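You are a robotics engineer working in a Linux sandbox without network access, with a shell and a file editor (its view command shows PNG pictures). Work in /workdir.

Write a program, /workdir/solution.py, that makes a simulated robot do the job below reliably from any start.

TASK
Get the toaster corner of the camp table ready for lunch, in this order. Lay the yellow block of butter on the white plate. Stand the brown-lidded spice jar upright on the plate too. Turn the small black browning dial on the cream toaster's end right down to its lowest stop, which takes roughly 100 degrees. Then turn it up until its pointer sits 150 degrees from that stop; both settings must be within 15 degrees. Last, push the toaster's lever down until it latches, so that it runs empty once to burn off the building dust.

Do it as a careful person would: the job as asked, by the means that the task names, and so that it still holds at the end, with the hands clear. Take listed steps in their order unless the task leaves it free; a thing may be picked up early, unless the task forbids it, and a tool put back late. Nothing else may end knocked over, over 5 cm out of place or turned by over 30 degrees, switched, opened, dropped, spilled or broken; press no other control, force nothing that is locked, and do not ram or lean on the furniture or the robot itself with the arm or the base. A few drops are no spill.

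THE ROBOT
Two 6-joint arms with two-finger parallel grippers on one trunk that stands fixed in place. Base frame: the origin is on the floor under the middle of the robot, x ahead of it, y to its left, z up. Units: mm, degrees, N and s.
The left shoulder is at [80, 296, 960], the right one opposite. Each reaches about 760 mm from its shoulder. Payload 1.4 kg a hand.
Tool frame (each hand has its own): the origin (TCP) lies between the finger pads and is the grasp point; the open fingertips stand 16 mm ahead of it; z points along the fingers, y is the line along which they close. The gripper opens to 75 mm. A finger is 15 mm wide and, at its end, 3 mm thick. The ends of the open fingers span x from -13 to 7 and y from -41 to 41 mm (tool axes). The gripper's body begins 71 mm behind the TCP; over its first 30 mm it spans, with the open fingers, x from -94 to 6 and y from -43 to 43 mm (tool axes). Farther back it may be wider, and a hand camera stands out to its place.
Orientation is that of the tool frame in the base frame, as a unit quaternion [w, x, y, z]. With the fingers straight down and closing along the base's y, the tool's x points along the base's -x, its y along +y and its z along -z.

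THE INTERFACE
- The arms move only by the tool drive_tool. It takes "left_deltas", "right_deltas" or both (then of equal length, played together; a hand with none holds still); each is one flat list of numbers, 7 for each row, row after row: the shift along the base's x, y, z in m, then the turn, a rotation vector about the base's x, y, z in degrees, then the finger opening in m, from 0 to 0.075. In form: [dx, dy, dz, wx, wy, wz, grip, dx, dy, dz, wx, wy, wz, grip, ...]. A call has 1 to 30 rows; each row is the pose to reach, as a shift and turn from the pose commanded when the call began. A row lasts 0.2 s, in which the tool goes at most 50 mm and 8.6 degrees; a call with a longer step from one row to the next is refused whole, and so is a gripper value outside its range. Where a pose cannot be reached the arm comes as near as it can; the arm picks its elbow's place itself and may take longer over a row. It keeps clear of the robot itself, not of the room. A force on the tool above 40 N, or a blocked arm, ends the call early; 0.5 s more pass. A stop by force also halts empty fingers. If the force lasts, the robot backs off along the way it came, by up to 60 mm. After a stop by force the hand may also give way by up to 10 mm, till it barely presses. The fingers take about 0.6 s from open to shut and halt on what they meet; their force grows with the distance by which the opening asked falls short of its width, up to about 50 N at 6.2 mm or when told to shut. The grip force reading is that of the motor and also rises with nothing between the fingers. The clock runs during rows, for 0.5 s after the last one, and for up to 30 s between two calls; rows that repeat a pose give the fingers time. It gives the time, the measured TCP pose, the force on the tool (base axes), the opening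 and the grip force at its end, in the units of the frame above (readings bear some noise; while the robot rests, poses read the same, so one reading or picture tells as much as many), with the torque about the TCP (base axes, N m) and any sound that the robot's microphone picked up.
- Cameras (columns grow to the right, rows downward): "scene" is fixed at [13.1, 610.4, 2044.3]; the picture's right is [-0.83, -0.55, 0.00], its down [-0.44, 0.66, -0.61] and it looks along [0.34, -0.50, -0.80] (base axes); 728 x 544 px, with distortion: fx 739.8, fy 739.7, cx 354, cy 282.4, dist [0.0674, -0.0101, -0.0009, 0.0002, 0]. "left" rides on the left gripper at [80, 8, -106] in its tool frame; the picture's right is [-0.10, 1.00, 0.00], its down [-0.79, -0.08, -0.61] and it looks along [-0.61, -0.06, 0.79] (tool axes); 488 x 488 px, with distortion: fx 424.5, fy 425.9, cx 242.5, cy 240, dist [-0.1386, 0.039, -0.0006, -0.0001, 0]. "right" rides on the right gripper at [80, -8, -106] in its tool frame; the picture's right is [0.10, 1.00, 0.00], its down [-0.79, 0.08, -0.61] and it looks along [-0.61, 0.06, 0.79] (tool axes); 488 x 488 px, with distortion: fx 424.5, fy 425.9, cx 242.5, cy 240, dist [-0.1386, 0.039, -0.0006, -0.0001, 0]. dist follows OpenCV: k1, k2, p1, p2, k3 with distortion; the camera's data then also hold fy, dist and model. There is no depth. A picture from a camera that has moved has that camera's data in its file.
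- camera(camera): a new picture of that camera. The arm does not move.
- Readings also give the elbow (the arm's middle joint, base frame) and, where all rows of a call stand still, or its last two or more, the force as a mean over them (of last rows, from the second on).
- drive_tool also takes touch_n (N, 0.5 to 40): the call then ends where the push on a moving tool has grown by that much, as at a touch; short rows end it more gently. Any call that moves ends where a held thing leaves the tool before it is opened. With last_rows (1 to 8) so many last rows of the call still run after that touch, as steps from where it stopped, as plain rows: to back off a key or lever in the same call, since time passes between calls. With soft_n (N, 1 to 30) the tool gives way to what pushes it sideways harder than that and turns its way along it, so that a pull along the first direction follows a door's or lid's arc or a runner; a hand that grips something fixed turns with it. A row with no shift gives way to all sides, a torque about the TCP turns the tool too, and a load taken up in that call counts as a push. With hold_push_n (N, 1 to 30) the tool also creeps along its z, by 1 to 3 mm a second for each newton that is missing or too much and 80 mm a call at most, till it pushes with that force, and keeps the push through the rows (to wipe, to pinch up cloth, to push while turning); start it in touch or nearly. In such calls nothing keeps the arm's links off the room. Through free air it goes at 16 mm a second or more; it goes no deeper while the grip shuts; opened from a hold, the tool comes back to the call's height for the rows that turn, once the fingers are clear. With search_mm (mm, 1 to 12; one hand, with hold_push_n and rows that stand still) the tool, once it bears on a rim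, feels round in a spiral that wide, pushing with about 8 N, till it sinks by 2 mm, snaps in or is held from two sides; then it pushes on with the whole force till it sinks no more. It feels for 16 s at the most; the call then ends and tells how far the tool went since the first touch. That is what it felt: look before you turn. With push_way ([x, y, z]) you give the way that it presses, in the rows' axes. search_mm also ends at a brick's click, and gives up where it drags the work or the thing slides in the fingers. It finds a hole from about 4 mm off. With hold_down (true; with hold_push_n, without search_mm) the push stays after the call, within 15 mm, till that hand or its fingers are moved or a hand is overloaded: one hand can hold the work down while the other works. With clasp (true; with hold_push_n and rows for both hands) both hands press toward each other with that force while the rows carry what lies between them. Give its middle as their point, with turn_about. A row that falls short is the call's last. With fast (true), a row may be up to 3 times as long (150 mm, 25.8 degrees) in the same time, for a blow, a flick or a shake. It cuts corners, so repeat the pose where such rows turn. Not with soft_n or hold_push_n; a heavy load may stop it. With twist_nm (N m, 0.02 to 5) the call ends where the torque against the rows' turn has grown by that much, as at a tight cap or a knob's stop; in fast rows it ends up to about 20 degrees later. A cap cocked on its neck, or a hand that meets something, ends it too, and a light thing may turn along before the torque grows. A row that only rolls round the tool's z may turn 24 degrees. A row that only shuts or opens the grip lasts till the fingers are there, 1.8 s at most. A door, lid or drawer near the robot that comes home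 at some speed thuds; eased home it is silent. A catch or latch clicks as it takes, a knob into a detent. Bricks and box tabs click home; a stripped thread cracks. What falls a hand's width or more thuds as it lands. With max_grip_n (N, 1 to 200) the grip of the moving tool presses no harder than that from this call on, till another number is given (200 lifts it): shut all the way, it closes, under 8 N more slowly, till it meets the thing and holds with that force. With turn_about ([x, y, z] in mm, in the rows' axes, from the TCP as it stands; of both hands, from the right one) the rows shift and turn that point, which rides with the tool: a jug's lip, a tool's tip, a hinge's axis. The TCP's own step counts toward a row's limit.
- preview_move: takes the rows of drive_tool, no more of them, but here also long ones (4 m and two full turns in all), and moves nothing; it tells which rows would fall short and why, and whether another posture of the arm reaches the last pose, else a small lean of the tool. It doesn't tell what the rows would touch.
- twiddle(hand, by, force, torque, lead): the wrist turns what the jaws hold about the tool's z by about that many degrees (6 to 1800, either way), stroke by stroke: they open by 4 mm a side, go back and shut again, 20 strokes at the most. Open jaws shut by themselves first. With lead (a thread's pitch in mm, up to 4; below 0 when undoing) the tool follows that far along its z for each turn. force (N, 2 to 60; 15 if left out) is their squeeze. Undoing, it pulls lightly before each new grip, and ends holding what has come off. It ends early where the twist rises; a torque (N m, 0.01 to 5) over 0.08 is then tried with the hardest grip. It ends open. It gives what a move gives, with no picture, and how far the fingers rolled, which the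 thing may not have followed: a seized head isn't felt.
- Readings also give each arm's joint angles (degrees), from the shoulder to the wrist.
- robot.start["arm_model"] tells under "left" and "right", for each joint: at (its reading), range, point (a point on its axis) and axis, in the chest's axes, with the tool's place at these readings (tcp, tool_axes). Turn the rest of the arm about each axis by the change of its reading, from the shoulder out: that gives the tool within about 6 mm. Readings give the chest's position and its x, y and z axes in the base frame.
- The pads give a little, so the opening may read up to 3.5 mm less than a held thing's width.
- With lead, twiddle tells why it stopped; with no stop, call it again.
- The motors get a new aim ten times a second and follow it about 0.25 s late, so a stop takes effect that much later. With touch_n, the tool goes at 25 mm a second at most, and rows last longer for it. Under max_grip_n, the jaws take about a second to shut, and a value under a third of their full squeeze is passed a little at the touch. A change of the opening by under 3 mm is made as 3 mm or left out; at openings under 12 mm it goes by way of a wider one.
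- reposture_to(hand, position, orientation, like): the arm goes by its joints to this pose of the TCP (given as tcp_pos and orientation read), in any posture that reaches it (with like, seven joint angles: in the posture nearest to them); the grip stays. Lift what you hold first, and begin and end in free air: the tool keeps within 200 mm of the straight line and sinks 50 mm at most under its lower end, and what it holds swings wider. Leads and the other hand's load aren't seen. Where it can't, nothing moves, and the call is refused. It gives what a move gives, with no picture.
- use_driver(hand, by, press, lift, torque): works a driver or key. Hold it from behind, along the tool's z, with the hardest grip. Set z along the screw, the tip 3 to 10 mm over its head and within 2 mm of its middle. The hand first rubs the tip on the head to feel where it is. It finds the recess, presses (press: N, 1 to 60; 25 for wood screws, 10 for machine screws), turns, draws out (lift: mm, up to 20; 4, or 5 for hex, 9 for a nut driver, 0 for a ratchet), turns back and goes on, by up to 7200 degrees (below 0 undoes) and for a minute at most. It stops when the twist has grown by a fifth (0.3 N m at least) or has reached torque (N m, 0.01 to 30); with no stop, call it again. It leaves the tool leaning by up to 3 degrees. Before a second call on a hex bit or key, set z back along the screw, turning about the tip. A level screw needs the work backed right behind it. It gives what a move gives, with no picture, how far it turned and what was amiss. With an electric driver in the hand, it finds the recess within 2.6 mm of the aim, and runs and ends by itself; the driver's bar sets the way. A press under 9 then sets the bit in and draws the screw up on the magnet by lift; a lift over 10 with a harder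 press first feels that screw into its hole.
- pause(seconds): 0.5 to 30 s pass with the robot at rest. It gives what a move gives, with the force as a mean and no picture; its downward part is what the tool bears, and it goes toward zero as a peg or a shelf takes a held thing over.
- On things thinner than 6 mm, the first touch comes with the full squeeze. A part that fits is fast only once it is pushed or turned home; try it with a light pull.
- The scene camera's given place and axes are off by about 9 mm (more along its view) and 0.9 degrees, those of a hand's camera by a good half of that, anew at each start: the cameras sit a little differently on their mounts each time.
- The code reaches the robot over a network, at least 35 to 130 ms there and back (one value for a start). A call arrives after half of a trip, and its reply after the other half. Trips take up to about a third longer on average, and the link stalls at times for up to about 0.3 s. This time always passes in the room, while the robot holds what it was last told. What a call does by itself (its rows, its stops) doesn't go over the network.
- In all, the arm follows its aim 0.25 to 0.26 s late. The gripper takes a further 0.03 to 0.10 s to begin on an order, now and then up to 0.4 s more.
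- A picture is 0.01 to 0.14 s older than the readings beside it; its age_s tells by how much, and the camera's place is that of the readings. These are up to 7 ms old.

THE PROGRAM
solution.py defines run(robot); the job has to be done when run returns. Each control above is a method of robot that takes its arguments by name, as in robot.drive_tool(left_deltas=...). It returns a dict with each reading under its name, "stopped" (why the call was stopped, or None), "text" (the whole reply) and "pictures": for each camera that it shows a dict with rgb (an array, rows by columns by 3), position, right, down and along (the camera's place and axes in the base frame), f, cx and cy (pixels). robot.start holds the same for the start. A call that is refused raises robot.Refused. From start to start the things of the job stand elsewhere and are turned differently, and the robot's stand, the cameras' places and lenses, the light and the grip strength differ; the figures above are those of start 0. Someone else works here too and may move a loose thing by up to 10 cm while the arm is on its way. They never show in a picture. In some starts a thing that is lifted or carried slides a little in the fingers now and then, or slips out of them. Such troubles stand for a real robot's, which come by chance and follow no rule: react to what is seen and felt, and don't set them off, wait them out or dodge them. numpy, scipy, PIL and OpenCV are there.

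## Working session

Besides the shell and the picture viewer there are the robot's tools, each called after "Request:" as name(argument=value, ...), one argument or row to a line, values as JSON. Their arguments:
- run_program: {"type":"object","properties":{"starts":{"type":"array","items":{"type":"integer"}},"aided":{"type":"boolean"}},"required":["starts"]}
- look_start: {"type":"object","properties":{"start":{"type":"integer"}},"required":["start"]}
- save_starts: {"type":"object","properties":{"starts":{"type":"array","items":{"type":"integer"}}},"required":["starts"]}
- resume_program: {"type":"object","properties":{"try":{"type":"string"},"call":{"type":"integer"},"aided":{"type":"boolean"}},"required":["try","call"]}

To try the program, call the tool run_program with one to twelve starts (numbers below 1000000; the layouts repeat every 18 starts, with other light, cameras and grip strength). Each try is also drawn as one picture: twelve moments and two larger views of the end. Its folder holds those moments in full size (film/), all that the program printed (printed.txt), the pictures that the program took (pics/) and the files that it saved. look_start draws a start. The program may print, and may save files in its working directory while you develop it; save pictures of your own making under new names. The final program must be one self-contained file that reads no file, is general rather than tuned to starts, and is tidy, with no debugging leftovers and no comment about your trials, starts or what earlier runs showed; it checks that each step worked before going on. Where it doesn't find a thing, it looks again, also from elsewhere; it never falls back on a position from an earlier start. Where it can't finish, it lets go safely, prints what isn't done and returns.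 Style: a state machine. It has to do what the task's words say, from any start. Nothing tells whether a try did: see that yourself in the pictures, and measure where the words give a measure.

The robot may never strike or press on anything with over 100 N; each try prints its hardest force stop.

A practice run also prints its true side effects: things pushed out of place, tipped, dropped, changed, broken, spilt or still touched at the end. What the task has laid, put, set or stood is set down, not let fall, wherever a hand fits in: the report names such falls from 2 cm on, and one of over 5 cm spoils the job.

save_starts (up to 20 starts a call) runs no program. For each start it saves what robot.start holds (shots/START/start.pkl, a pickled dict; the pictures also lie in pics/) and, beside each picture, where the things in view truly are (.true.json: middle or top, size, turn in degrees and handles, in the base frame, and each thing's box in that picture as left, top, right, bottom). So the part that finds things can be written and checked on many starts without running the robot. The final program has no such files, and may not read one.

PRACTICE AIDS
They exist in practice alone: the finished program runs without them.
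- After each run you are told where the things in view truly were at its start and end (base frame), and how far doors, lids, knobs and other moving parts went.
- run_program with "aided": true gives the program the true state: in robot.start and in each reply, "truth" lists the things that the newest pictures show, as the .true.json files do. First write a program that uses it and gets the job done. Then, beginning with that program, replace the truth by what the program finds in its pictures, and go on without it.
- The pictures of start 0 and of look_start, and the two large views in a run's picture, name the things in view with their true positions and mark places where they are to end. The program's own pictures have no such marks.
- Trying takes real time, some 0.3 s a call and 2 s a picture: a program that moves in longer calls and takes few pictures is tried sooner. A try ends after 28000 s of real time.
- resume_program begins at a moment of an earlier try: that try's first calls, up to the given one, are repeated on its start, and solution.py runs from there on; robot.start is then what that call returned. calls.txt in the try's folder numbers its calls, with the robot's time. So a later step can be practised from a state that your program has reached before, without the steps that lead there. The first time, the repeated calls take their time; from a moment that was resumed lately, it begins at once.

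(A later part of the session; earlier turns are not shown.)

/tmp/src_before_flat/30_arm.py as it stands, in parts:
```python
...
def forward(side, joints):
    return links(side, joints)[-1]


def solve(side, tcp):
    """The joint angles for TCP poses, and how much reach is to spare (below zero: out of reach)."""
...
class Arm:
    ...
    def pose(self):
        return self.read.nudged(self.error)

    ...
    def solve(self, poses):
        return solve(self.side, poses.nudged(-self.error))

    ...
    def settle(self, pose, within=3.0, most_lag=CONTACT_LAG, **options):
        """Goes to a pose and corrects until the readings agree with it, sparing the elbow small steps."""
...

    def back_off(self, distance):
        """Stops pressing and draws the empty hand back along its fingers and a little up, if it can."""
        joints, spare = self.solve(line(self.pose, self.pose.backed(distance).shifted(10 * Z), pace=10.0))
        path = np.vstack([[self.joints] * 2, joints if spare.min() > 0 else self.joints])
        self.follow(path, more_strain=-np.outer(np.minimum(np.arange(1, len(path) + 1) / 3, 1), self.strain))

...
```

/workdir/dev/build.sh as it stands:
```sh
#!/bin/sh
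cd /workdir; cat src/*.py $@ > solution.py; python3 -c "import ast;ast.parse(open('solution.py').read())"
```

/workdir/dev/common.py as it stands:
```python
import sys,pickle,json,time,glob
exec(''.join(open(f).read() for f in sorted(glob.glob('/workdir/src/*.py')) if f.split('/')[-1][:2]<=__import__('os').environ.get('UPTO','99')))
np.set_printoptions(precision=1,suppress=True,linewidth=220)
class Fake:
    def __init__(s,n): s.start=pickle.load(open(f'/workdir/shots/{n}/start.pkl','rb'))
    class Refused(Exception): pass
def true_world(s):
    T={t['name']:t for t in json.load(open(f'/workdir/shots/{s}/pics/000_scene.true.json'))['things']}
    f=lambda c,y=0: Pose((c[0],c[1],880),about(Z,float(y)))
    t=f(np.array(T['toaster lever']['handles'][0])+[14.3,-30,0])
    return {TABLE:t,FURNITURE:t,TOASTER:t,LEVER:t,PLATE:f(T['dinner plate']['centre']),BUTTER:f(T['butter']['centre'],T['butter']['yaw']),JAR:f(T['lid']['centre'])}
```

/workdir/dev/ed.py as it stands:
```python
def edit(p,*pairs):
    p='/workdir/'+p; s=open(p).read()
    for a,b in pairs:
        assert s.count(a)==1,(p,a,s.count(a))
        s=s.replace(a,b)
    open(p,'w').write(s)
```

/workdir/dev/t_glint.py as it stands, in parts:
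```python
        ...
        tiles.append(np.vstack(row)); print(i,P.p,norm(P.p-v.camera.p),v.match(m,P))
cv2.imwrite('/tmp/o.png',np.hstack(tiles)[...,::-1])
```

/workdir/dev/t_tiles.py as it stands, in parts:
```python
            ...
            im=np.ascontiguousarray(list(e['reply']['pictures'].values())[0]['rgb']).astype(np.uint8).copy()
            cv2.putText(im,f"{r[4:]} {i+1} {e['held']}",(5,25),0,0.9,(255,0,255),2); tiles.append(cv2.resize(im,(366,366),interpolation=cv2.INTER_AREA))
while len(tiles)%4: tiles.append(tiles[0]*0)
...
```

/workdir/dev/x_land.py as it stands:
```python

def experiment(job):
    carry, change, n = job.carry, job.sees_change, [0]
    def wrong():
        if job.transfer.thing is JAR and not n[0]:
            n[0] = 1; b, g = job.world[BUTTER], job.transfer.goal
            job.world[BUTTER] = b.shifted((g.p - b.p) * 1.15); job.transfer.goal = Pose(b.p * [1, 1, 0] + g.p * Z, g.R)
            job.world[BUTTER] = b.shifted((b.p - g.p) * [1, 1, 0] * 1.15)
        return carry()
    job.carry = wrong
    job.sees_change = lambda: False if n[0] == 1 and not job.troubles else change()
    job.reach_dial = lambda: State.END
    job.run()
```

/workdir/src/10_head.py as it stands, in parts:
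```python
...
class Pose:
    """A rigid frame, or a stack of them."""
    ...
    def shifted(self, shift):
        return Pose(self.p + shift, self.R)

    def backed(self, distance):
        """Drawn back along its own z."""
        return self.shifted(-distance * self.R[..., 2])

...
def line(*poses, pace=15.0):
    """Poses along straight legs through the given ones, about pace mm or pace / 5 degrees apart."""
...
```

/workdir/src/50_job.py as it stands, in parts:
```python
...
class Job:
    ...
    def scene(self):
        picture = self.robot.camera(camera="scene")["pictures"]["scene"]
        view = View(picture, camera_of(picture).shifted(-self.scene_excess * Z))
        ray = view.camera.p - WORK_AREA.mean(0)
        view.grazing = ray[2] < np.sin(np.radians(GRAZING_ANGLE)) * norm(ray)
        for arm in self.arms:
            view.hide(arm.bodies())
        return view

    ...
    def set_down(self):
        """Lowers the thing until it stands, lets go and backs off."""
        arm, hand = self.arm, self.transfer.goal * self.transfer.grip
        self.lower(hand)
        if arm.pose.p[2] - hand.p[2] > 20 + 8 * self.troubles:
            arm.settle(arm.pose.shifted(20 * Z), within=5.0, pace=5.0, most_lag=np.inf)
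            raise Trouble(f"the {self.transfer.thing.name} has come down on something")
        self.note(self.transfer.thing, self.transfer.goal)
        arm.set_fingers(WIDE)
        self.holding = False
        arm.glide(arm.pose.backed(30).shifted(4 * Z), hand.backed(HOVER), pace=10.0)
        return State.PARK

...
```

```bash
cd /workdir && awk '/PICK jar/{f=1} f' runs/035_start40/notes.txt | cut -c1-210 | sed -n 12,60p
```

```text
[29]   locate bright 1 (array([521.1, 185.3, 882.1]), 1.4, [0.91, 0.99])
[29]   locate yellow 1 (array([523.1, 211.8, 886.7]), 170.6, [1.0, 0.98])
[30] == CARRY
[31]  r t146 n6 at [544.   3. 940.] off [-2.8 -1.5 -4.5 -0.3  0.3 -0. ] dq [ 7.6  4.8 -8.1  2.8  3.7  2.9] strain [-0.1 -0.1 -0.8 -0.8 -0.3 -0.1] F [-6. -4. -2.] gap 42.2 23.8
[32]  r t148 n5 at [546.   5. 979.] off [-0.1  0.1 -2.6 -0.2  0.9 -0. ] dq [-0.1 -2.1 -6.3  7.9 -0.1  0. ] strain [-0.  -0.7  0.2 -2.  -0.2 -0.3] F [ 4.  2. -3.] gap 42.2 23.0
[34]  r t153 n20 at [527. 218. 984.] off [ 3.2  5.8 22.8  2.5 -2.2  0.1] dq [ 17.7  35.9 -57.7  20.1   7.2   5.2] strain [-0.1 -0.3  2.3 -1.3 -0.1 -0.3] F [7. 8. 1.] gap 42.5 23.4
[35] == SET_DOWN
[36]  r t154 n5 at [525. 213. 981.] off [ 2.3  1.7  2.5  0.7 -0.6 -0.1] dq [ -0.1   5.5 -11.7   9.8  -0.2   0. ] strain [-0.  -0.4  2.9 -0.6 -0.2 -0.3] F [0. 1. 1.] gap 42.2 23.1
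[37]  r t156 n2 at [527. 216. 984.] off [ 3.1  3.8 10.5  1.6 -1.5  0.4] dq [ 0.   0.6  0.   0.4 -0.  -0. ] strain [ 0.   2.1 -1.4  3.4  0.1  0. ] F [-4. -3.  3.] gap 42.2 23.6
[39]  r t157 n5 at [ 520.  210. 1026.] off [-2.9 -1.4 24.6  1.3 -1.   0.1] dq [ 0.  -0.7 -2.9  3.5  0.  -0. ] strain [-0.   3.8  0.   2.   0.1 -0.1] F [-2. -3.  4.] gap 42.5 24.3
[40]  r t159 n5 at [524. 210. 966.] off [  1.4  -1.  -36.   -2.5   2.   -0.3] dq [-0.1  2.3  0.  -0.6  0.1 -0.1] strain [ 0.   1.4 -1.3  2.6 -0.2 -0.1] F [-2. -0.  2.] gap 42.2 22.0
[41]  r t161 n8 at [ 519.  211. 1026.] off [-3.1  0.  24.3  1.6 -1.2  0.2] dq [ 0.1 -2.4 -1.3  0.6 -0.3  0.1] strain [-0.1  5.3 -4.9  4.3 -0.  -0.2] F [-1. -3.  2.] gap 42.2 23.2
[42]  r t163 n5 at [523. 210. 966.] off [  0.1  -1.4 -36.   -2.6   2.3  -0.1] dq [-0.2  3.9 -3.6  1.7  0.1 -0.1] strain [-0.1  2.8 -6.   4.3 -0.  -0.2] F [2. 4. 2.] gap 42.2 22.3
[42] TROUBLE in set_down the jar has come down on something
[42] TROUBLE in set_down the jar has come down on something
[42] == RECOVER
[43] == SET_DOWN
[44]  r t164 n2 at [525. 215. 984.] off [ 2.4  5.6 28.7  2.6 -2.3  0.2] dq [ 0.  -5.3 12.7 -7.7  0.   0. ] strain [-0.2  2.4 -1.2  3.2 -0.  -0.1] F [-6. -6.  1.] gap 42.2 21.9
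[45]  r t165 n5 at [524. 211. 985.] off [ 3.6  3.5  9.7  1.6 -1.6 -0.2] dq [-0.2  4.3 -9.1  8.3  0.  -0. ] strain [-0.2  5.2 -6.2  7.6 -0.4 -0.2] F [-2. -2.  1.] gap 42.2 21.5
[47]  r t167 n5 at [ 519.  203. 1034.] off [-1.  -1.9 32.   2.2 -1.9  0.1] dq [ 0.  -2.1  0.   2.1  0.  -0. ] strain [-0.1  7.3 -5.   6.8 -0.1 -0.1] F [-4. -2.  7.] gap 42.2 22.5
[48]  r t169 n7 at [517. 206. 962.] off [ -2.7   1.2 -39.9  -2.8   2.5  -0. ] dq [ 0.1  4.6 -3.8  2.1  0.1  0.1] strain [-0.3  5.2 -7.5  7.7 -0.3 -0.3] F [4. 4. 2.] gap 41.4 22.8
[49]  r t171 n9 at [511. 195. 981.] off [ -9.  -10.5 -20.9  -3.6   3.5   0.2] dq [-0.3 -2.2 -2.5  0.9 -0.2 -0.2] strain [ -0.2   7.5 -13.7   6.5   0.1  -0.2] F [-1. -0. -1.] gap 41.4 23.1
[50]  r t173 n7 at [518. 200. 996.] off [-2.1 -5.3 -5.4 -0.6  0.3 -0.1] dq [ 0.1  2.3 -6.1 -1.2  0.4  0. ] strain [ -0.   14.7 -28.7  13.8   0.1  -0. ] F [-8. -9. -3.] gap 41.4 22.3
[50] TROUBLE in set_down the jar has come down on something
[50] TROUBLE in set_down the jar has come down on something
[50] == RECOVER
[51] == CARRY
[53]  r t179 n23 at [633.   0. 957.] off [42.3 16.7  1.7 -1.1  1.8 -0.3] dq [-25.6 -21.8  48.6 -23.4 -26.6 -17.8] strain [-0.1 -0.3 -0.3 -1.7 -0.4  0.1] F [-0. -1.  0.] gap 41.4 23.1
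[54]   locate bright 1 (array([520.7, 184.4, 883.2]), 1.7, [0.82, 0.99])
[54]   locate yellow 1 (array([533.1, 230.6, 864.3]), 169.7, [1.0, 0.98])
[54] == REPLAN
[55] == CARRY
[56]  r t181 n4 at [602.  37. 942.] off [-0.9 -0.3 -3.4  0.3  0.3  0.2] dq [ 5.2 -5.3 12.9 -9.6  5.3  4.3] strain [ 0.  -0.5 -0.5 -1.3  0.1 -0.1] F [ 7.  3. -1.] gap 41.4 22.6
[57]   locate bright 1 (array([519.9, 182.3, 885.7]), 1.0, [0.66, 0.99])
[57]   locate yellow 1 (array([523.7, 214.3, 887.5]), 169.7, [1.0, 0.98])
[58]  r t183 n5 at [603.  37. 979.] off [ 0.3 -0.5 -2.9 -0.5  0.2 -0.2] dq [ 0.1 -0.4 -8.4  8.8  0.5 -0.1] strain [-0.1 -0.9 -0.2 -1.7 -0.4  0.1] F [-8. -5. -5.] gap 41.4 22.5
[60]  r t186 n14 at [508. 148. 966.] off [-2.   0.9  4.9  0.6 -0.2  0.1] dq [ 16.9  -5.5  15.6 -13.7  17.3  12.1] strain [-0.2 -0.3 -0.3 -1.6 -0.2 -0.1] F [ 0. -0.  3.] gap 41.4 23.0
[61]   locate bright 1 (array([522. , 186.6, 880.3]), -0.8, [0.52, 0.99])
[61]   locate yellow 1 None
[62] == SET_DOWN
[63]  r t187 n2 at [509. 145. 956.] off [-0.4 -1.9 -2.9 -0.3  0.1 -0.1] dq [-0.1  0.8  0.  -0.3  0.3 -0.2] strain [-0.  -0.2 -0.9 -1.4 -0.2  0. ] F [-4. -4. -1.] gap 41.4 22.6
[64]  r t188 n2 at [508. 148. 950.] off [-1.1  1.6  1.4  0.2  0.2  0.3] dq [ 0.1  0.6  0.9 -1.8 -0.1  0.1] strain [-0.1 -0.3 -0.4 -1.8  0.1 -0.1] F [ 0. -1.  1.] gap 41.4 22.0
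[65]  r t189 n2 at [511. 145. 944.] off [ 1.9 -1.5  1.6 -0.  -0.2 -0.3] dq [-0.1  0.3  1.3 -1.6  0.3 -0.1] strain [ 0.  -0.2 -0.3 -2.  -0.1 -0.1] F [0. 0. 2.] gap 41.4 22.8
[66]  r t190 n2 at [511. 150. 944.] off [ 1.7  3.2  7.4  0.9 -1.   0.1] dq [ 0.2  0.4  1.  -1.3 -0.2  0. ] strain [-0.1  0.1 -0.1 -1.1 -0.1 -0. ] F [-0. -0.  3.] gap 41.4 23.1
[67]  r t191 n3 at [514. 149. 943.] off [ 4.3  2.3  7.2  1.2 -1.2 -0.2] dq [-0.1  0.3  0.2  0.8 -0.1  0.1] strain [ 0.   0.3  0.1  0.3 -0.3 -0.1] F [4. 3. 4.] gap 41.4 23.3
[69]  r t192 n2 at [512. 148. 940.] off [-2.1 -0.7 -3.8 -0.6  0.6 -0. ] dq [0. 0. 0. 0. 0. 0.] strain [-0.1  0.2  0.1 -0.3 -0.4 -0.1] F [-0. -1.  2.] gap 75.1 0.0
[70]  r t195 n9 at [464. 100. 981.] off [ 0.7 -0.9 -1.9 -0.   0.2  0.2] dq [ -0.1 -17.4  17.5   0.9  -0.4  -0.1] strain [ 0.1  0.  -0.1 -0.2 -0.   0. ] F [4. 4. 1.] gap 75.1 0.1
[70] == PARK
[72]  r t206 n51 at [ 180. -295. 1001.] off [-2.6 -0.9 -0.  -0.2  0.1 -0. ] dq [-44.3 -67.1  38.2  69.    0.3  -3.7] strain [ 0.2  0.5 -0.2 -0.6 -0.2  0.2] F [2. 1. 2.] gap 75.1 0.0
```

View /workdir/runs/035_start40/film.png

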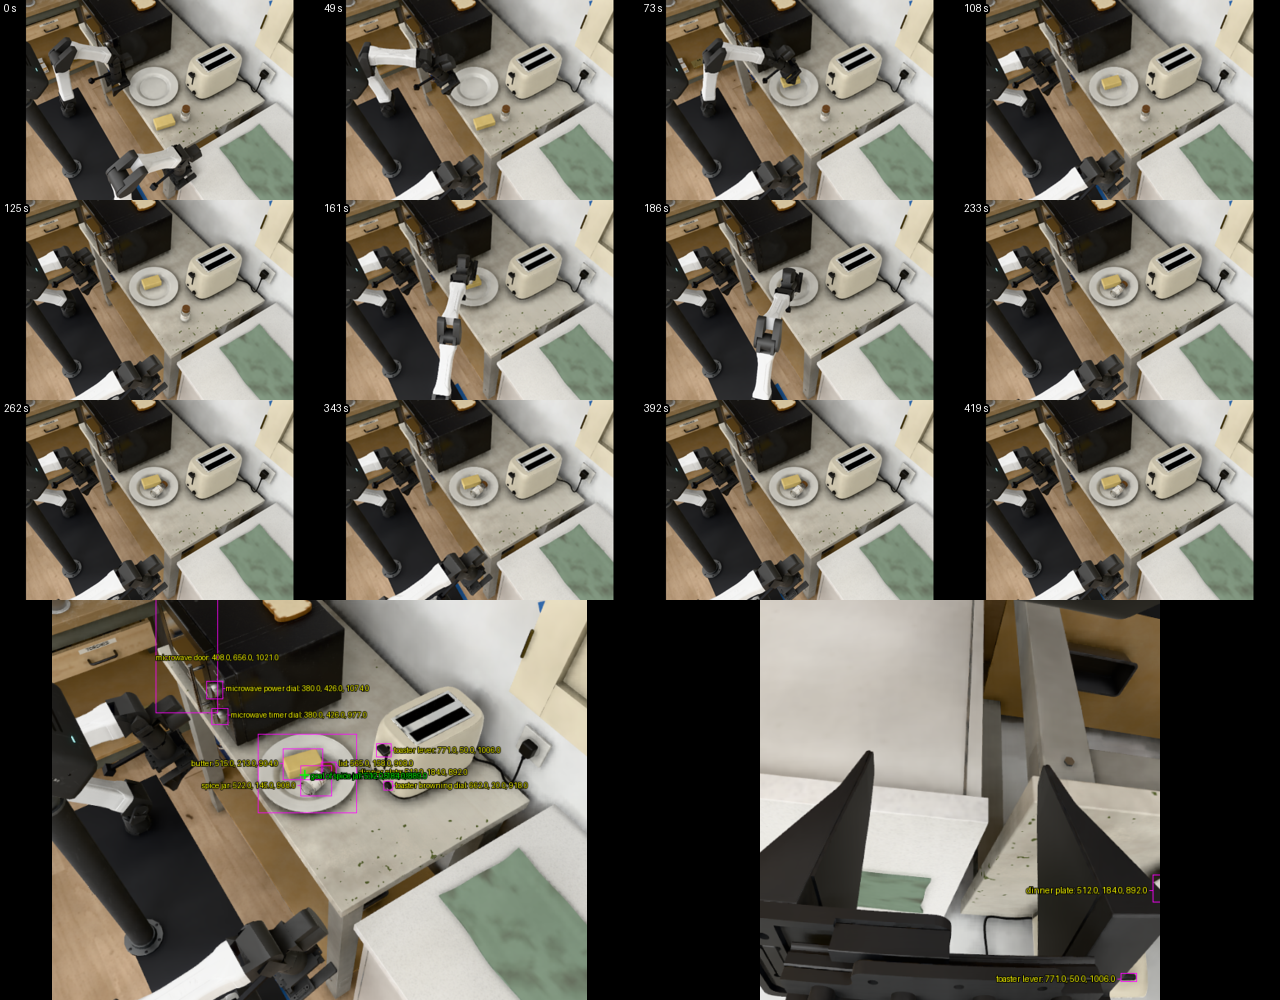

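```bash
cd /workdir && cat > /tmp/q.py <<'EOF'
exec(open('/workdir/dev/common.py').read())
L=pickle.load(open('runs/035_start40/log.pkl','rb'))
for i in (34,36,37,39,40,41,42,44):
    e=L[i-1]; R=e['reply']; w,x,y,z=R['right_orientation']; read=Pose(R['right_tcp_pos'],Rotation.from_quat([x,y,z,w]).as_matrix())
    rows=np.reshape(e['kw']['right_deltas'],(-1,7))
    print(i,'last row',rows[-1,:3]*1000,rows[-1,3:6],'aimpose',forward(1,e['aim']).p,'read',read.p,'aim',e['aim'],'joints',solve(1,read)[0])
    print('    ',[l for l in R['text'].split('\n') if not l.startswith(('left','chest','right_tcp','right_or','right_open','right_fin','time'))])
EOF
python3 /tmp/q.py
```

```text
34 last row [-25.9 211.3 -20.6] [ 1.3 -0.9  8.8] aimpose [520.1 212.7 965.8] read [521.1 212.6 970. ] aim [48.5 63.7 28.9 27.9 93.4  6. ] joints [48.4 64.7 26.1 29.7 93.3  6. ]
     ['right_wrist_force: [7.3, 8.0, 0.6]', 'right_ft_torque: [-0.11, 0.09, 0.02]', 'right_joint angles: [48.5, 64.6, 0.0, 26.3, 29.5, 93.4, 6.0]', 'right_elbow: [231.0, -106.0, 1073.2]', "right joints allow a turn about the tool's z of: [110.0, -120.0]"]
36 last row [ -2.6  -8.4 -16. ] [-3.1  3.3  0.1] aimpose [517.4 204.4 949.8] read [519.  207.2 967.2] aim [48.1 70.3 16.2 38.6 92.7  6. ] joints [48.3 70.3 13.8 38.8 93.2  6. ]
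     ['right_wrist_force: [0.4, 1.3, 0.9]', 'right_ft_torque: [-0.06, 0.04, -0.03]', 'right_joint angles: [48.2, 69.0, 0.0, 16.3, 37.6, 93.2, 5.9]', 'right_elbow: [237.0, -101.0, 1055.0]', "right joints allow a turn about the tool's z of: [20.0, -40.0]"]
37 last row [ -3.2   1.1 -10.5] [-1.   0.7  0.4] aimpose [514.2 205.5 939.3] read [521.  210.6 970.2] aim [48.3 71.1 16.2 39.  92.7  5.8] joints [48.3 68.3 18.  35.2 92.9  5.7]
     ['right_wrist_force: [-4.3, -3.4, 2.7]', 'right_ft_torque: [0.08, -0.13, -0.09]', 'right_joint angles: [48.3, 68.2, 0.0, 18.2, 35.1, 93.0, 5.7]', 'right_elbow: [236.0, -102.0, 1058.1]', "right joints allow a turn about the tool's z of: [20.0, -120.0]"]
39 last row [-4.  -4.5 33.6] [ 1.  -0.9  0. ] aimpose [510.3 201.  972.9] read [ 514.   204.4 1012.7] aim [48.3 69.1 13.3 42.5 92.7  5.8] joints [48.3 66.  13.8 40.1 92.8  5.8]
     ['right_wrist_force: [-2.1, -3.0, 4.4]', 'right_ft_torque: [-0.06, 0.05, 0.0]', 'right_joint angles: [48.4, 65.5, 0.0, 14.9, 39.4, 93.0, 5.9]', 'right_elbow: [233.1, -106.0, 1070.1]', "right joints allow a turn about the tool's z of: [20.0, -40.0]"]
40 last row [  6.8  -0.6 -38. ] [-2.1  1.  -0.5] aimpose [517.1 200.4 934.9] read [518.3 204.8 952.1] aim [48.  72.8 13.3 41.  93.2  5.4] joints [48.2 70.7 15.1 38.9 93.2  5.7]
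     ['right_wrist_force: [-1.5, -0.1, 2.0]', 'right_ft_torque: [-0.01, 0.03, -0.02]', 'right_joint angles: [48.2, 70.0, 0.0, 16.6, 38.1, 93.2, 5.7]', 'right_elbow: [238.9, -99.8, 1050.1]', "right joints allow a turn about the tool's z of: [20.0, -40.0]"]
41 last row [-5.8  4.5 51. ] [ 3.8 -2.3  0.7] aimpose [511.3 204.9 985.9] read [ 513.8  205.8 1012.4] aim [48.4 69.  11.9 41.9 92.5  5.8] joints [48.4 64.4 17.3 37.8 92.8  5.8]
     ['right_wrist_force: [-0.9, -3.2, 2.4]', 'right_ft_torque: [0.04, 0.0, 0.01]', 'right_joint angles: [48.4, 65.2, 0.0, 15.8, 38.6, 92.7, 5.8]', 'right_elbow: [232.1, -106.0, 1071.1]', "right joints allow a turn about the tool's z of: [20.0, -120.0]"]
42 last row [  6.2  -5.4 -40.5] [-3.1  1.7 -0.8] aimpose [517.5 199.5 945.4] read [517.  204.4 952.1] aim [47.9 74.2  8.4 43.6 93.2  5.3] joints [48.2 70.7 14.9 39.4 92.9  5.7]
     ['right_wrist_force: [1.7, 3.5, 1.5]', 'right_ft_torque: [-0.13, 0.13, 0.06]', 'right_joint angles: [48.2, 69.6, 0.0, 17.2, 38.2, 93.0, 5.7]', 'right_elbow: [237.9, -101.0, 1052.0]', "right joints allow a turn about the tool's z of: [110.0, -120.0]"]
44 last row [-1.   3.9  3. ] [ 0.9 -0.5  0.1] aimpose [516.5 203.5 948.4] read [519.4 210.  970.7] aim [48.2 67.5 22.1 35.6 93.2  5.6] joints [48.3 65.9 22.8 32.8 92.9  5.7]
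     ['right_wrist_force: [-5.9, -5.9, 0.6]', 'right_ft_torque: [0.09, -0.05, 0.06]', 'right_joint angles: [48.4, 66.0, 0.0, 22.4, 33.1, 93.0, 5.7]', 'right_elbow: [234.0, -104.9, 1066.8]', "right joints allow a turn about the tool's z of: [110.0, -120.0]"]
```

```bash
cd /workdir && python3 - <<'EOF'
exec(open('dev/ed.py').read())
edit('src/30_arm.py',
('''    def back_off(self, distance):
        """Stops pressing and draws the empty hand back along its fingers and a little up, if it can."""
        joints, spare = self.solve(line(self.pose, self.pose.backed(distance).shifted(10 * Z), pace=10.0))
''','''    def back_off(self, distance, rise=10.0):
        """Stops pressing and draws the hand back along its fingers and up, if it can."""
        joints, spare = self.solve(line(self.pose, self.pose.backed(distance).shifted(rise * Z), pace=10.0))
'''))
edit('src/50_job.py',
('''            arm.settle(arm.pose.shifted(20 * Z), within=5.0, pace=5.0, most_lag=np.inf)
''','''            arm.back_off(10, rise=20.0)
'''))
EOF
grep -H -E "slip|slid|fallen|nowhere|no way" runs/0[1-3]*/printed.txt | cut -c6-150 | sort | uniq -c | head -60; cat dev/x_slip.py
```

```text
      3 014_start1/printed.txt:SURVEY: the jar is nowhere in sight
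      3 016_start11/printed.txt:SURVEY: the jar is nowhere in sight
      1 017_start11/printed.txt:CARRY: the butter has slipped out of the fingers
      6 017_start17/printed.txt:SURVEY: the jar is nowhere in sight
      4 020_start14/printed.txt:PICK the fallen jar is not in sight where it was
      1 021_start16/printed.txt:CARRY: the butter has slipped out of the fingers
      2 021_start16/printed.txt:slid
      1 021_start4/printed.txt:CARRY: the butter has slipped out of the fingers
      1 022_start4/printed.txt:CARRY: the butter has slipped out of the fingers
      1 022_start4/printed.txt:CARRY: the jar has slipped out of the fingers
      1 022_start9/printed.txt:    butter rel plate [-23.  11.  12.] true [-22.  12.  12.] yaw 60/60.0 tilt 0/0 | fallen jar rel plate [ -43. -106.   31.
      1 022_start9/printed.txt:    plan fallen jar right 7 grip [-37.   0.  25.] [  15. -182.   94.]
      1 022_start9/printed.txt:CARRY: the butter has slipped out of the fingers
      2 022_start9/printed.txt:CARRY: the jar has slipped out of the fingers
      2 022_start9/printed.txt:CHOOSE: neither arm can take the fallen jar where it belongs
      3 022_start9/printed.txt:INSPECT: the jar is nowhere in sight
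      1 025_start24/printed.txt:CARRY: the butter has slipped out of the fingers
      1 025_start24/printed.txt:the butter is set down again: it has slid in the fingers
      1 025_start27/printed.txt:ORIENT: the toaster is nowhere in sight
      1 025_start29/printed.txt:the butter is set down again: it has slid in the fingers
      7 031_start33/printed.txt:INSPECT: the jar is nowhere in sight
      1 031_start37/printed.txt:the butter is set down again: it has slid in the fingers
      3 031_start39/printed.txt:the butter is set down again: it has slid in the fingers
      1 031_start41/printed.txt:the butter is set down again: it has slid in the fingers
      1 034_start33/printed.txt:CHOOSE: neither arm can take the fallen jar where it belongs
      5 035_start40/printed.txt:CHOOSE: neither arm can take the fallen jar where it belongs
      1 035_start40/printed.txt:the jar is set down again: there is no way on


def truth_of(reply, name):
    return next((t for t in reply.get("truth") or [] if t["name"] == name), None)
_carry = Job.carry
def _slip_carry(job):
    t = job.transfer; arm = t.arm
    if DROPS.get(t.thing) and t.goal.p[2] > 883:
        where = DROPS[t.thing].pop(0)
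        _, low, high = carry_way(arm, job.world, t.thing, t.grip, arm.pose * t.grip.inverse(), t.goal)
        if len(low.p) > 1: arm.glide(*low[1:] * t.grip)
        arm.glide(*high[:max(1, int(where * len(high.p)))] * t.grip)
        print("DROP", t.thing.name, where); note("DROP", t.thing.name, where)
        arm.set_fingers(t.thing.width + 8); arm.set_fingers(0.0, t.thing.squeeze - 0.1); job.check_hold()
        if job.has_slid():
            print("slid"); t.goal = raised(t.thing, arm.pose * t.grip.inverse(), 0.0); return State.SET_DOWN
    return _carry(job)
Job.carry = _slip_carry
_choose = Job.choose
def _choose2(job):
    job.scene(); r = LOG[-1]["reply"]; P = truth_of(r, "dinner plate"); out = []
    for th, n in ((BUTTER, "butter"), (JAR, "lid"), (FALLEN_JAR, "lid")):
        T = truth_of(r, n)
        if th in job.world and T and P:
            w = job.world[th]
            out.append(f"{th.name} rel plate {(w([th.model.middle])[0] - job.world[PLATE].p - 12 * Z).round()} true {np.array(T['centre']) - P['centre']} yaw {w.yaw:.0f}/{T['yaw']} tilt {np.degrees(np.arccos(min(w.R[2, 2], 1))):.0f}/{T['tilt']}")
    print("   ", " | ".join(out))
    s = _choose(job)
    if s is State.PICK: t = job.transfer; print("    plan", t.thing.name, t.arm.name, round(t.rating), "grip", t.grip.p, (t.goal.p - job.world[PLATE].p).round())
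    return s if s is State.PICK else State.END
Job.choose = _choose2
def experiment(job):
    global DROPS
    rng = np.random.default_rng(int(abs(job.robot.start["left_tcp_pos"][0] * 10)) + SEED)
    DROPS = {BUTTER: [round(rng.uniform(0.2, 0.9), 2)], JAR: [round(rng.uniform(0.3, 1), 2), 0.0]}
    job.run()
SEED = 0
```

```bash
cd /workdir && cat > /tmp/q.py <<'EOF'
exec(open('/workdir/dev/common.py').read())
L=pickle.load(open('runs/035_start40/log.pkl','rb'))
T=[]
for i,e in enumerate(L):
    if e.get('held'):
        im=np.ascontiguousarray(e['reply']['pictures']['right']['rgb']).astype(np.uint8).copy(); cv2.putText(im,f"{i+1} {e['held']}",(5,25),0,0.9,(255,0,255),2); T.append(cv2.resize(im,(360,360)))
T=[T[k] for k in (0,2,-4,-2,-1)][:4]
cv2.imwrite('/tmp/o.png',np.hstack(T)[...,::-1])
EOF
python3 /tmp/q.py
```

```text
(no output)
```

View /tmp/o.png

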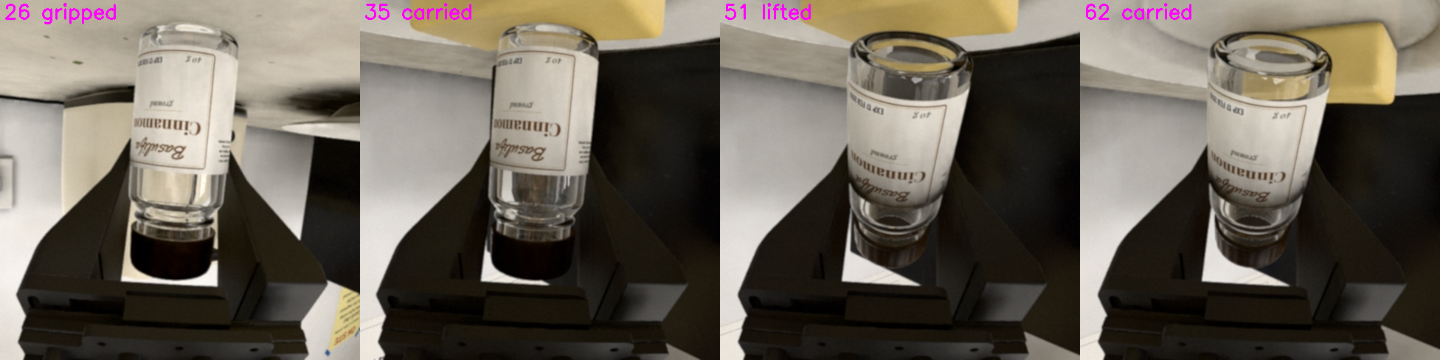

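```bash
cd /workdir && dev/build.sh dev/rec.py dev/x_land.py; grep -E "==" runs/034_start72/notes.txt | head -24 | tr '\n' ';'; echo; grep -E "==" runs/031_start32/notes.txt | head -14 | tr '\n' ';'
```

```text
[0] == PARK;[2] == ORIENT;[21] == SURVEY;[29] == CHOOSE;[29] == PICK butter left 21 goal [447.5 209.4 886. ];[33] == RECOVER;[35] == PARK;[38] == SURVEY;[46] == CHOOSE;[46] == PICK butter left 21 goal [447.3 209.5 886. ];[50] == RECOVER;[52] == PARK;[55] == SURVEY;[59] == INSPECT;[62] == PARK;[63] == CHOOSE;[63] == PICK butter left 21 goal [448.7 210.8 886. ];[77] == CARRY;[85] == SET_DOWN;[95] == PARK;[97] == SURVEY;[101] == INSPECT;[105] == PARK;[109] == PARK;
[0] == PARK;[3] == ORIENT;[16] == SURVEY;[18] == CHOOSE;[18] == PICK butter left 14 goal [425.4 270.  886. ];[31] == CARRY;[38] == SET_DOWN;[46] == PARK;[47] == SURVEY;[49] == CHOOSE;[49] == PICK jar right 25 goal [412.5 206.5 886. ];[62] == CARRY;[69] == SET_DOWN;[75] == PARK;
```

Request:
resume_program(
  try="031_start32",
  call=47,
)

```text
start 32: the program ran to its end; ended at 223 s after 77 calls; force stops 0; side effects: none; picture: runs/036_start32/film.png
truly, at the start (base frame, mm): butter middle [466.0, 12.0, 898.0], turned -13.0 degrees; dinner plate middle [426.0, 234.0, 892.0], turned -175.0 degrees; spice jar middle [478.0, -73.0, 930.0], turned 155.0 degrees; toaster browning dial middle [612.0, 20.0, 918.0], turned to 100.0 degrees (shut 0.0, open 250.0); toaster lever middle [721.0, 50.0, 1006.0], slid to -0.0 (shut 0.0, open 76.0); microwave power dial middle [330.0, 426.0, 1074.0], turned to 180.0 degrees (shut 0.0, open 180.0); microwave timer dial middle [330.0, 426.0, 977.0], turned to 0.0 degrees (shut 0.0, open 300.0); microwave door middle [358.0, 656.0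, 1021.0], turned to 0.0 degrees (shut 0.0, open 100.0); toaster cancel button middle [615.0, 80.0, 918.0], slid to -0.0 (shut 0.0, open 2.0); bread roll middle [440.0, -800.0, 933.0]; lid middle [478.0, -73.0, 974.0], turned 155.0 degrees; green hand towel middle [639.0, -472.0, 913.0], its own corners [[768.0, -299.0, 913.0], [526.0, -296.0, 913.0], [517.0, -637.0, 913.0], [760.0, -640.0, 913.0]], 100% lying open
truly, at the end (base frame, mm): butter middle [436.0, 262.0, 904.0], turned -10.0 degrees; dinner plate middle [426.0, 234.0, 892.0], turned -175.0 degrees; spice jar middle [420.0, 194.0, 936.0], turned 153.0 degrees; toaster browning dial middle [612.0, 20.0, 918.0], turned to 100.0 degrees (shut 0.0, open 250.0); toaster lever middle [721.0, 50.0, 1006.0], slid to -0.0 (shut 0.0, open 76.0); microwave power dial middle [330.0, 426.0, 1074.0], turned to 180.0 degrees (shut 0.0, open 180.0); lid middle [420.0, 194.0, 981.0], turned 153.0 degrees; microwave door middle [358.0, 656.0, 1021.0], turned to 0.0 degrees (shut 0.0, open 100.0)
truly, parts that move: toaster browning dial turns from 0 (shut) to 250 (open) degrees: 100 at the start, 100 to 100 on the way, 100 at the end; toaster lever slides from 0 (shut) to 76 (open) mm: -0 at the start, -0 to -0 on the way, -0 at the end; microwave power dial turns from 0 (shut) to 180 (open) degrees: 180 at the start, 180 to 180 on the way, 180 at the end; microwave timer dial turns from 0 (shut) to 300 (open) degrees: 0 at the start, 0 to 0 on the way, 0 at the end; microwave door turns from 0 (shut) to 100 (open) degrees: 0 at the start, 0 to 0 on the way, 0 at the end; toaster cancel button slides from 0 (shut) to 2 (open) mm: -0 at the start, -0 to -0 on the way, -0 at the end
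done: butter laid on the plate
SET_DOWN: the jar has come down on something
the jar is set down again: it has slid in the fingers
SET_DOWN: the jar has come down on something
done: spice jar stood on the plate
```

```bash
cd /workdir && awk '/PICK jar/{f=1} f' runs/036_start32/notes.txt | cut -c1-200 | sed -n 14,52p;  cat > /tmp/q.py <<'EOF'
exec(open('/workdir/dev/common.py').read())
L=pickle.load(open('runs/036_start32/log.pkl','rb'))
T=[]
for i,e in enumerate(L):
    if e.get('held'):
        im=np.ascontiguousarray(e['reply']['pictures']['right']['rgb']).astype(np.uint8).copy(); cv2.putText(im,f"{i+1} {e['held']}",(5,25),0,0.9,(255,0,255),2); T.append(cv2.resize(im,(280,280)))
T=T[:10]; T+=[0*T[0]]*(10-len(T))
cv2.imwrite('/tmp/o.png',np.vstack([np.hstack(T[:5]),np.hstack(T[5:])])[...,::-1])
EOF
python3 /tmp/q.py
```

```text
[30] == CARRY
[31]  r t157 n12 at [490.  81. 941.] off [-2.3 -2.5 -2.9 -0.5  0.5  0. ] dq [ 15.9  19.  -27.    6.1  13.2   8.2] strain [-0.1 -0.3 -0.4 -0.9 -0.2 -0.2] F [-6. -6. -2.] gap 41.7 25.7
[32]  r t158 n5 at [492.  82. 978.] off [-0.4 -1.5 -3.1 -0.4  0.3  0.1] dq [ 0.1 -1.9 -6.   7.2  0.   0.1] strain [-0.  -0.5 -0.5 -1.2 -0.2  0. ] F [-2. -2. -5.] gap 41.7 25.6
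[34]  r t163 n18 at [434. 274. 986.] off [ 2.9  5.  26.1  3.4 -2.2  0.1] dq [ 19.   29.1 -45.3  15.7  16.    9.3] strain [ 0.   1.1 -0.4  1.1 -0.1  0.1] F [ 8. 13.  4.] gap 41.5 25.0
[35] == SET_DOWN
[36]  r t165 n6 at [434. 272. 985.] off [ 2.6  2.7  5.6  1.3 -0.8 -0.2] dq [-0.   3.1 -7.3  8.4  0.   0.1] strain [ 0.   1.1 -0.3  2.6 -0.2 -0.1] F [2. 3. 2.] gap 41.5 24.1
[37]  r t166 n3 at [432. 272. 983.] off [ 0.2  2.5  5.6  0.9 -0.5  0.1] dq [ 0.   0.1  0.4  1.1 -0.1 -0.1] strain [-0.1  1.3 -0.2  3.3 -0.2 -0.1] F [-3. -4.  3.] gap 41.4 24.5
[39]  r t168 n5 at [424. 262. 997.] off [ -1.3  -4.6 -12.1  -1.8   1.3  -0.2] dq [ 0.2 -1.7 -2.5  4.2  0.2  0.1] strain [ 0.1 -0.2 -0.8 -1.2  0.  -0.1] F [ 8. 12.  1.] gap 41.4 24.0
[39] TROUBLE in set_down the jar has come down on something
[39] TROUBLE in set_down the jar has come down on something
[39] == RECOVER
[40] == CARRY
[42] == SET_DOWN
[43]  r t170 n2 at [424. 262. 988.] off [-0.9 -0.6 -0.8  0.  -0.1  0. ] dq [ 0.  -1.5  4.6 -3.1  0.  -0. ] strain [ 0.1 -0.4 -0.6 -1.3 -0.  -0.1] F [ 9. 14.  2.] gap 41.4 23.9
[44]  r t171 n2 at [427. 264. 987.] off [ 1.8  1.   6.2  0.9 -0.6 -0.1] dq [-0.1 -0.1  1.8 -1.6 -0.1  0. ] strain [ 0.2 -0.  -0.6 -0.6 -0.  -0.1] F [3. 4. 0.] gap 41.4 23.5
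[45]  r t172 n2 at [424. 266. 985.] off [-0.9  3.3  5.7  1.  -0.6  0.2] dq [ 0.1  0.2  0.5  0.3 -0.   0. ] strain [-0.   0.3 -0.8  0.5 -0.  -0.2] F [ -8. -13.   2.] gap 41.4 23.3
[47]  r t174 n5 at [417. 259. 996.] off [ -2.5  -1.8 -14.9  -1.6   1.2  -0.1] dq [ 0.2 -1.6 -2.9  4.5  0.2  0.1] strain [-0.1 -0.5 -1.1 -0.5 -0.1 -0.2] F [ 6.  9. -1.] gap 41.4 23.5
[47] TROUBLE in set_down the jar has come down on something
[47] TROUBLE in set_down the jar has come down on something
[47] == RECOVER
[48] == CARRY
[50]  r t180 n23 at [519.  80. 955.] off [-3.4 -5.1  0.4  0.  -0.  -0. ] dq [-21.8 -22.1  50.6 -31.1 -18.4 -11.6] strain [ 0.1 -0.2 -0.9 -1.   0.2 -0.1] F [3. 4. 1.] gap 41.4 23.7
[51]   locate bright 1 (array([423.3, 245.3, 888.9]), -1.4, [0.74, 0.84])
[51]   locate yellow 1 (array([438.1, 275. , 907. ]), 169.7, [1.0, 0.9])
[51] == REPLAN
[52] == CARRY
[53]  r t181 n2 at [498.  89. 943.] off [ 0.3 -0.1 -1.1 -0.1 -0.  -0. ] dq [ 2.4 -2.1  5.9 -4.   2.   1.2] strain [ 0.1 -0.6 -0.4 -1.4  0.1 -0.1] F [ 8.  6. -1.] gap 41.4 23.4
[54]   locate bright 1 (array([423.1, 245.2, 888.4]), -1.3, [0.71, 0.84])
[54]   locate yellow 1 (array([432.9, 271.2, 890.7]), 169.6, [1.0, 0.86])
[55]  r t183 n4 at [497.  89. 982.] off [-0.8  0.5  0.3  0.2 -0.3  0.1] dq [-0.  -2.1 -5.5  7.6 -0.1  0.1] strain [ 0.  -0.4 -0.9 -0.8  0.1 -0. ] F [-0. -0. -4.] gap 41.4 23.5
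[57]  r t187 n16 at [412. 202. 962.] off [-0.9 -0.4  2.   0.2 -0.1  0.2] dq [16.6  7.  -6.4 -0.3 14.4  8.5] strain [-0.  -0.3 -0.6 -0.9  0.2 -0. ] F [1. 1. 1.] gap 41.4 23.4
[58]   locate bright 1 (array([422.9, 244.8, 888.3]), -0.8, [0.6, 0.81])
[58]   locate yellow 1 (array([432.8, 271.1, 890.1]), 169.8, [1.0, 0.89])
[59] == SET_DOWN
[60]  r t188 n2 at [412. 201. 950.] off [-0.6 -1.3 -5.1 -0.5  0.2 -0.1] dq [ 0.   0.5  0.7 -1.   0.3 -0. ] strain [-0.  -0.6 -0.8 -1.   0.2 -0.1] F [-5. -8. -2.] gap 41.4 23.4
[61]  r t189 n2 at [414. 204. 949.] off [ 1.5  1.6  6.4  0.6 -0.5  0.1] dq [-0.   0.5  1.3 -2.3 -0.2  0. ] strain [ 0.  -0.4 -0.2 -0.9  0.2 -0. ] F [1. 0. 2.] gap 41.4 23.3
[62]  r t190 n2 at [414. 205. 949.] off [ 1.5  3.   7.2  1.2 -0.8  0. ] dq [ 0.   0.3  0.7 -0.2  0.   0.1] strain [-0.  -0.1 -0.1  0.1  0.2 -0. ] F [1. 1. 2.] gap 41.4 23.8
[64]  r t191 n2 at [414. 205. 948.] off [-0.8 -0.9 -0.5 -0.  -0.   0. ] dq [0. 0. 0. 0. 0. 0.] strain [-0.  -0.1 -0.1  0.1  0.2 -0. ] F [-0.  2.  2.] gap 75.0 0.0
[65]  r t194 n9 at [367. 156. 982.] off [-0.1 -0.2 -0.6 -0.1 -0.  -0.1] dq [  1.6 -16.   15.5   2.    1.4   0.8] strain [-0.1 -0.1 -0.2  0.1  0.1 -0.1] F [2. 5. 0.] gap 75.0 0.0
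```

View /tmp/o.png

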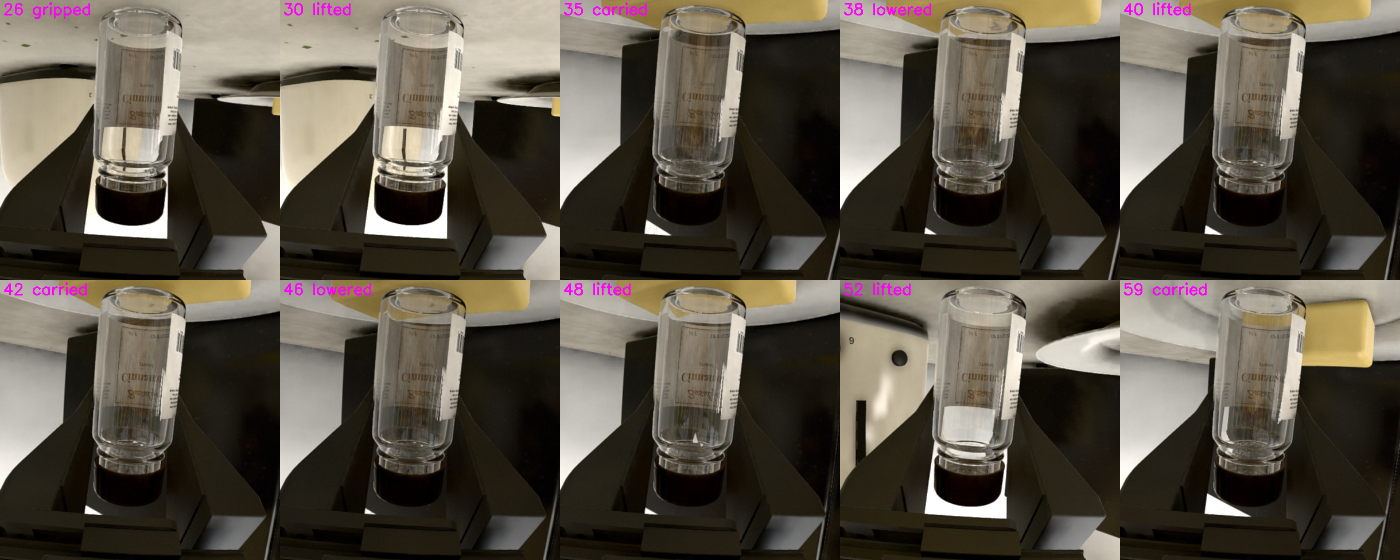

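```bash
cd /workdir && dev/build.sh && awk 'length>120{print FILENAME": "FNR": "length}' solution.py; python3 - <<'EOF'
import ast,re,collections
s=open('solution.py').read(); t=ast.parse(s)
names=set()
for n in ast.walk(t):
    if isinstance(n,(ast.FunctionDef,ast.ClassDef)): names.add(n.name)
    if isinstance(n,ast.Name) and isinstance(n.ctx,ast.Store): names.add(n.id)
    if isinstance(n,ast.Attribute) and isinstance(n.ctx,ast.Store): names.add(n.attr)
    if isinstance(n,ast.alias): names.add(n.asname or n.name)
    if isinstance(n,ast.arg): names.add(n.arg)
w=collections.Counter(re.findall(r'\w+',s))
print([n for n in names if w[n]<2])
EOF
dev/build.sh dev/rec.py
```

```text
['orient', '__call__', 'choose', 'set_down', 'press_lever', 'carry', 'replan', 'reach_dial', 'survey', '__mul__', '__getitem__', 'dial_up', 'check_lever', 'reach_lever', 'dial_down', 'inspect']
```

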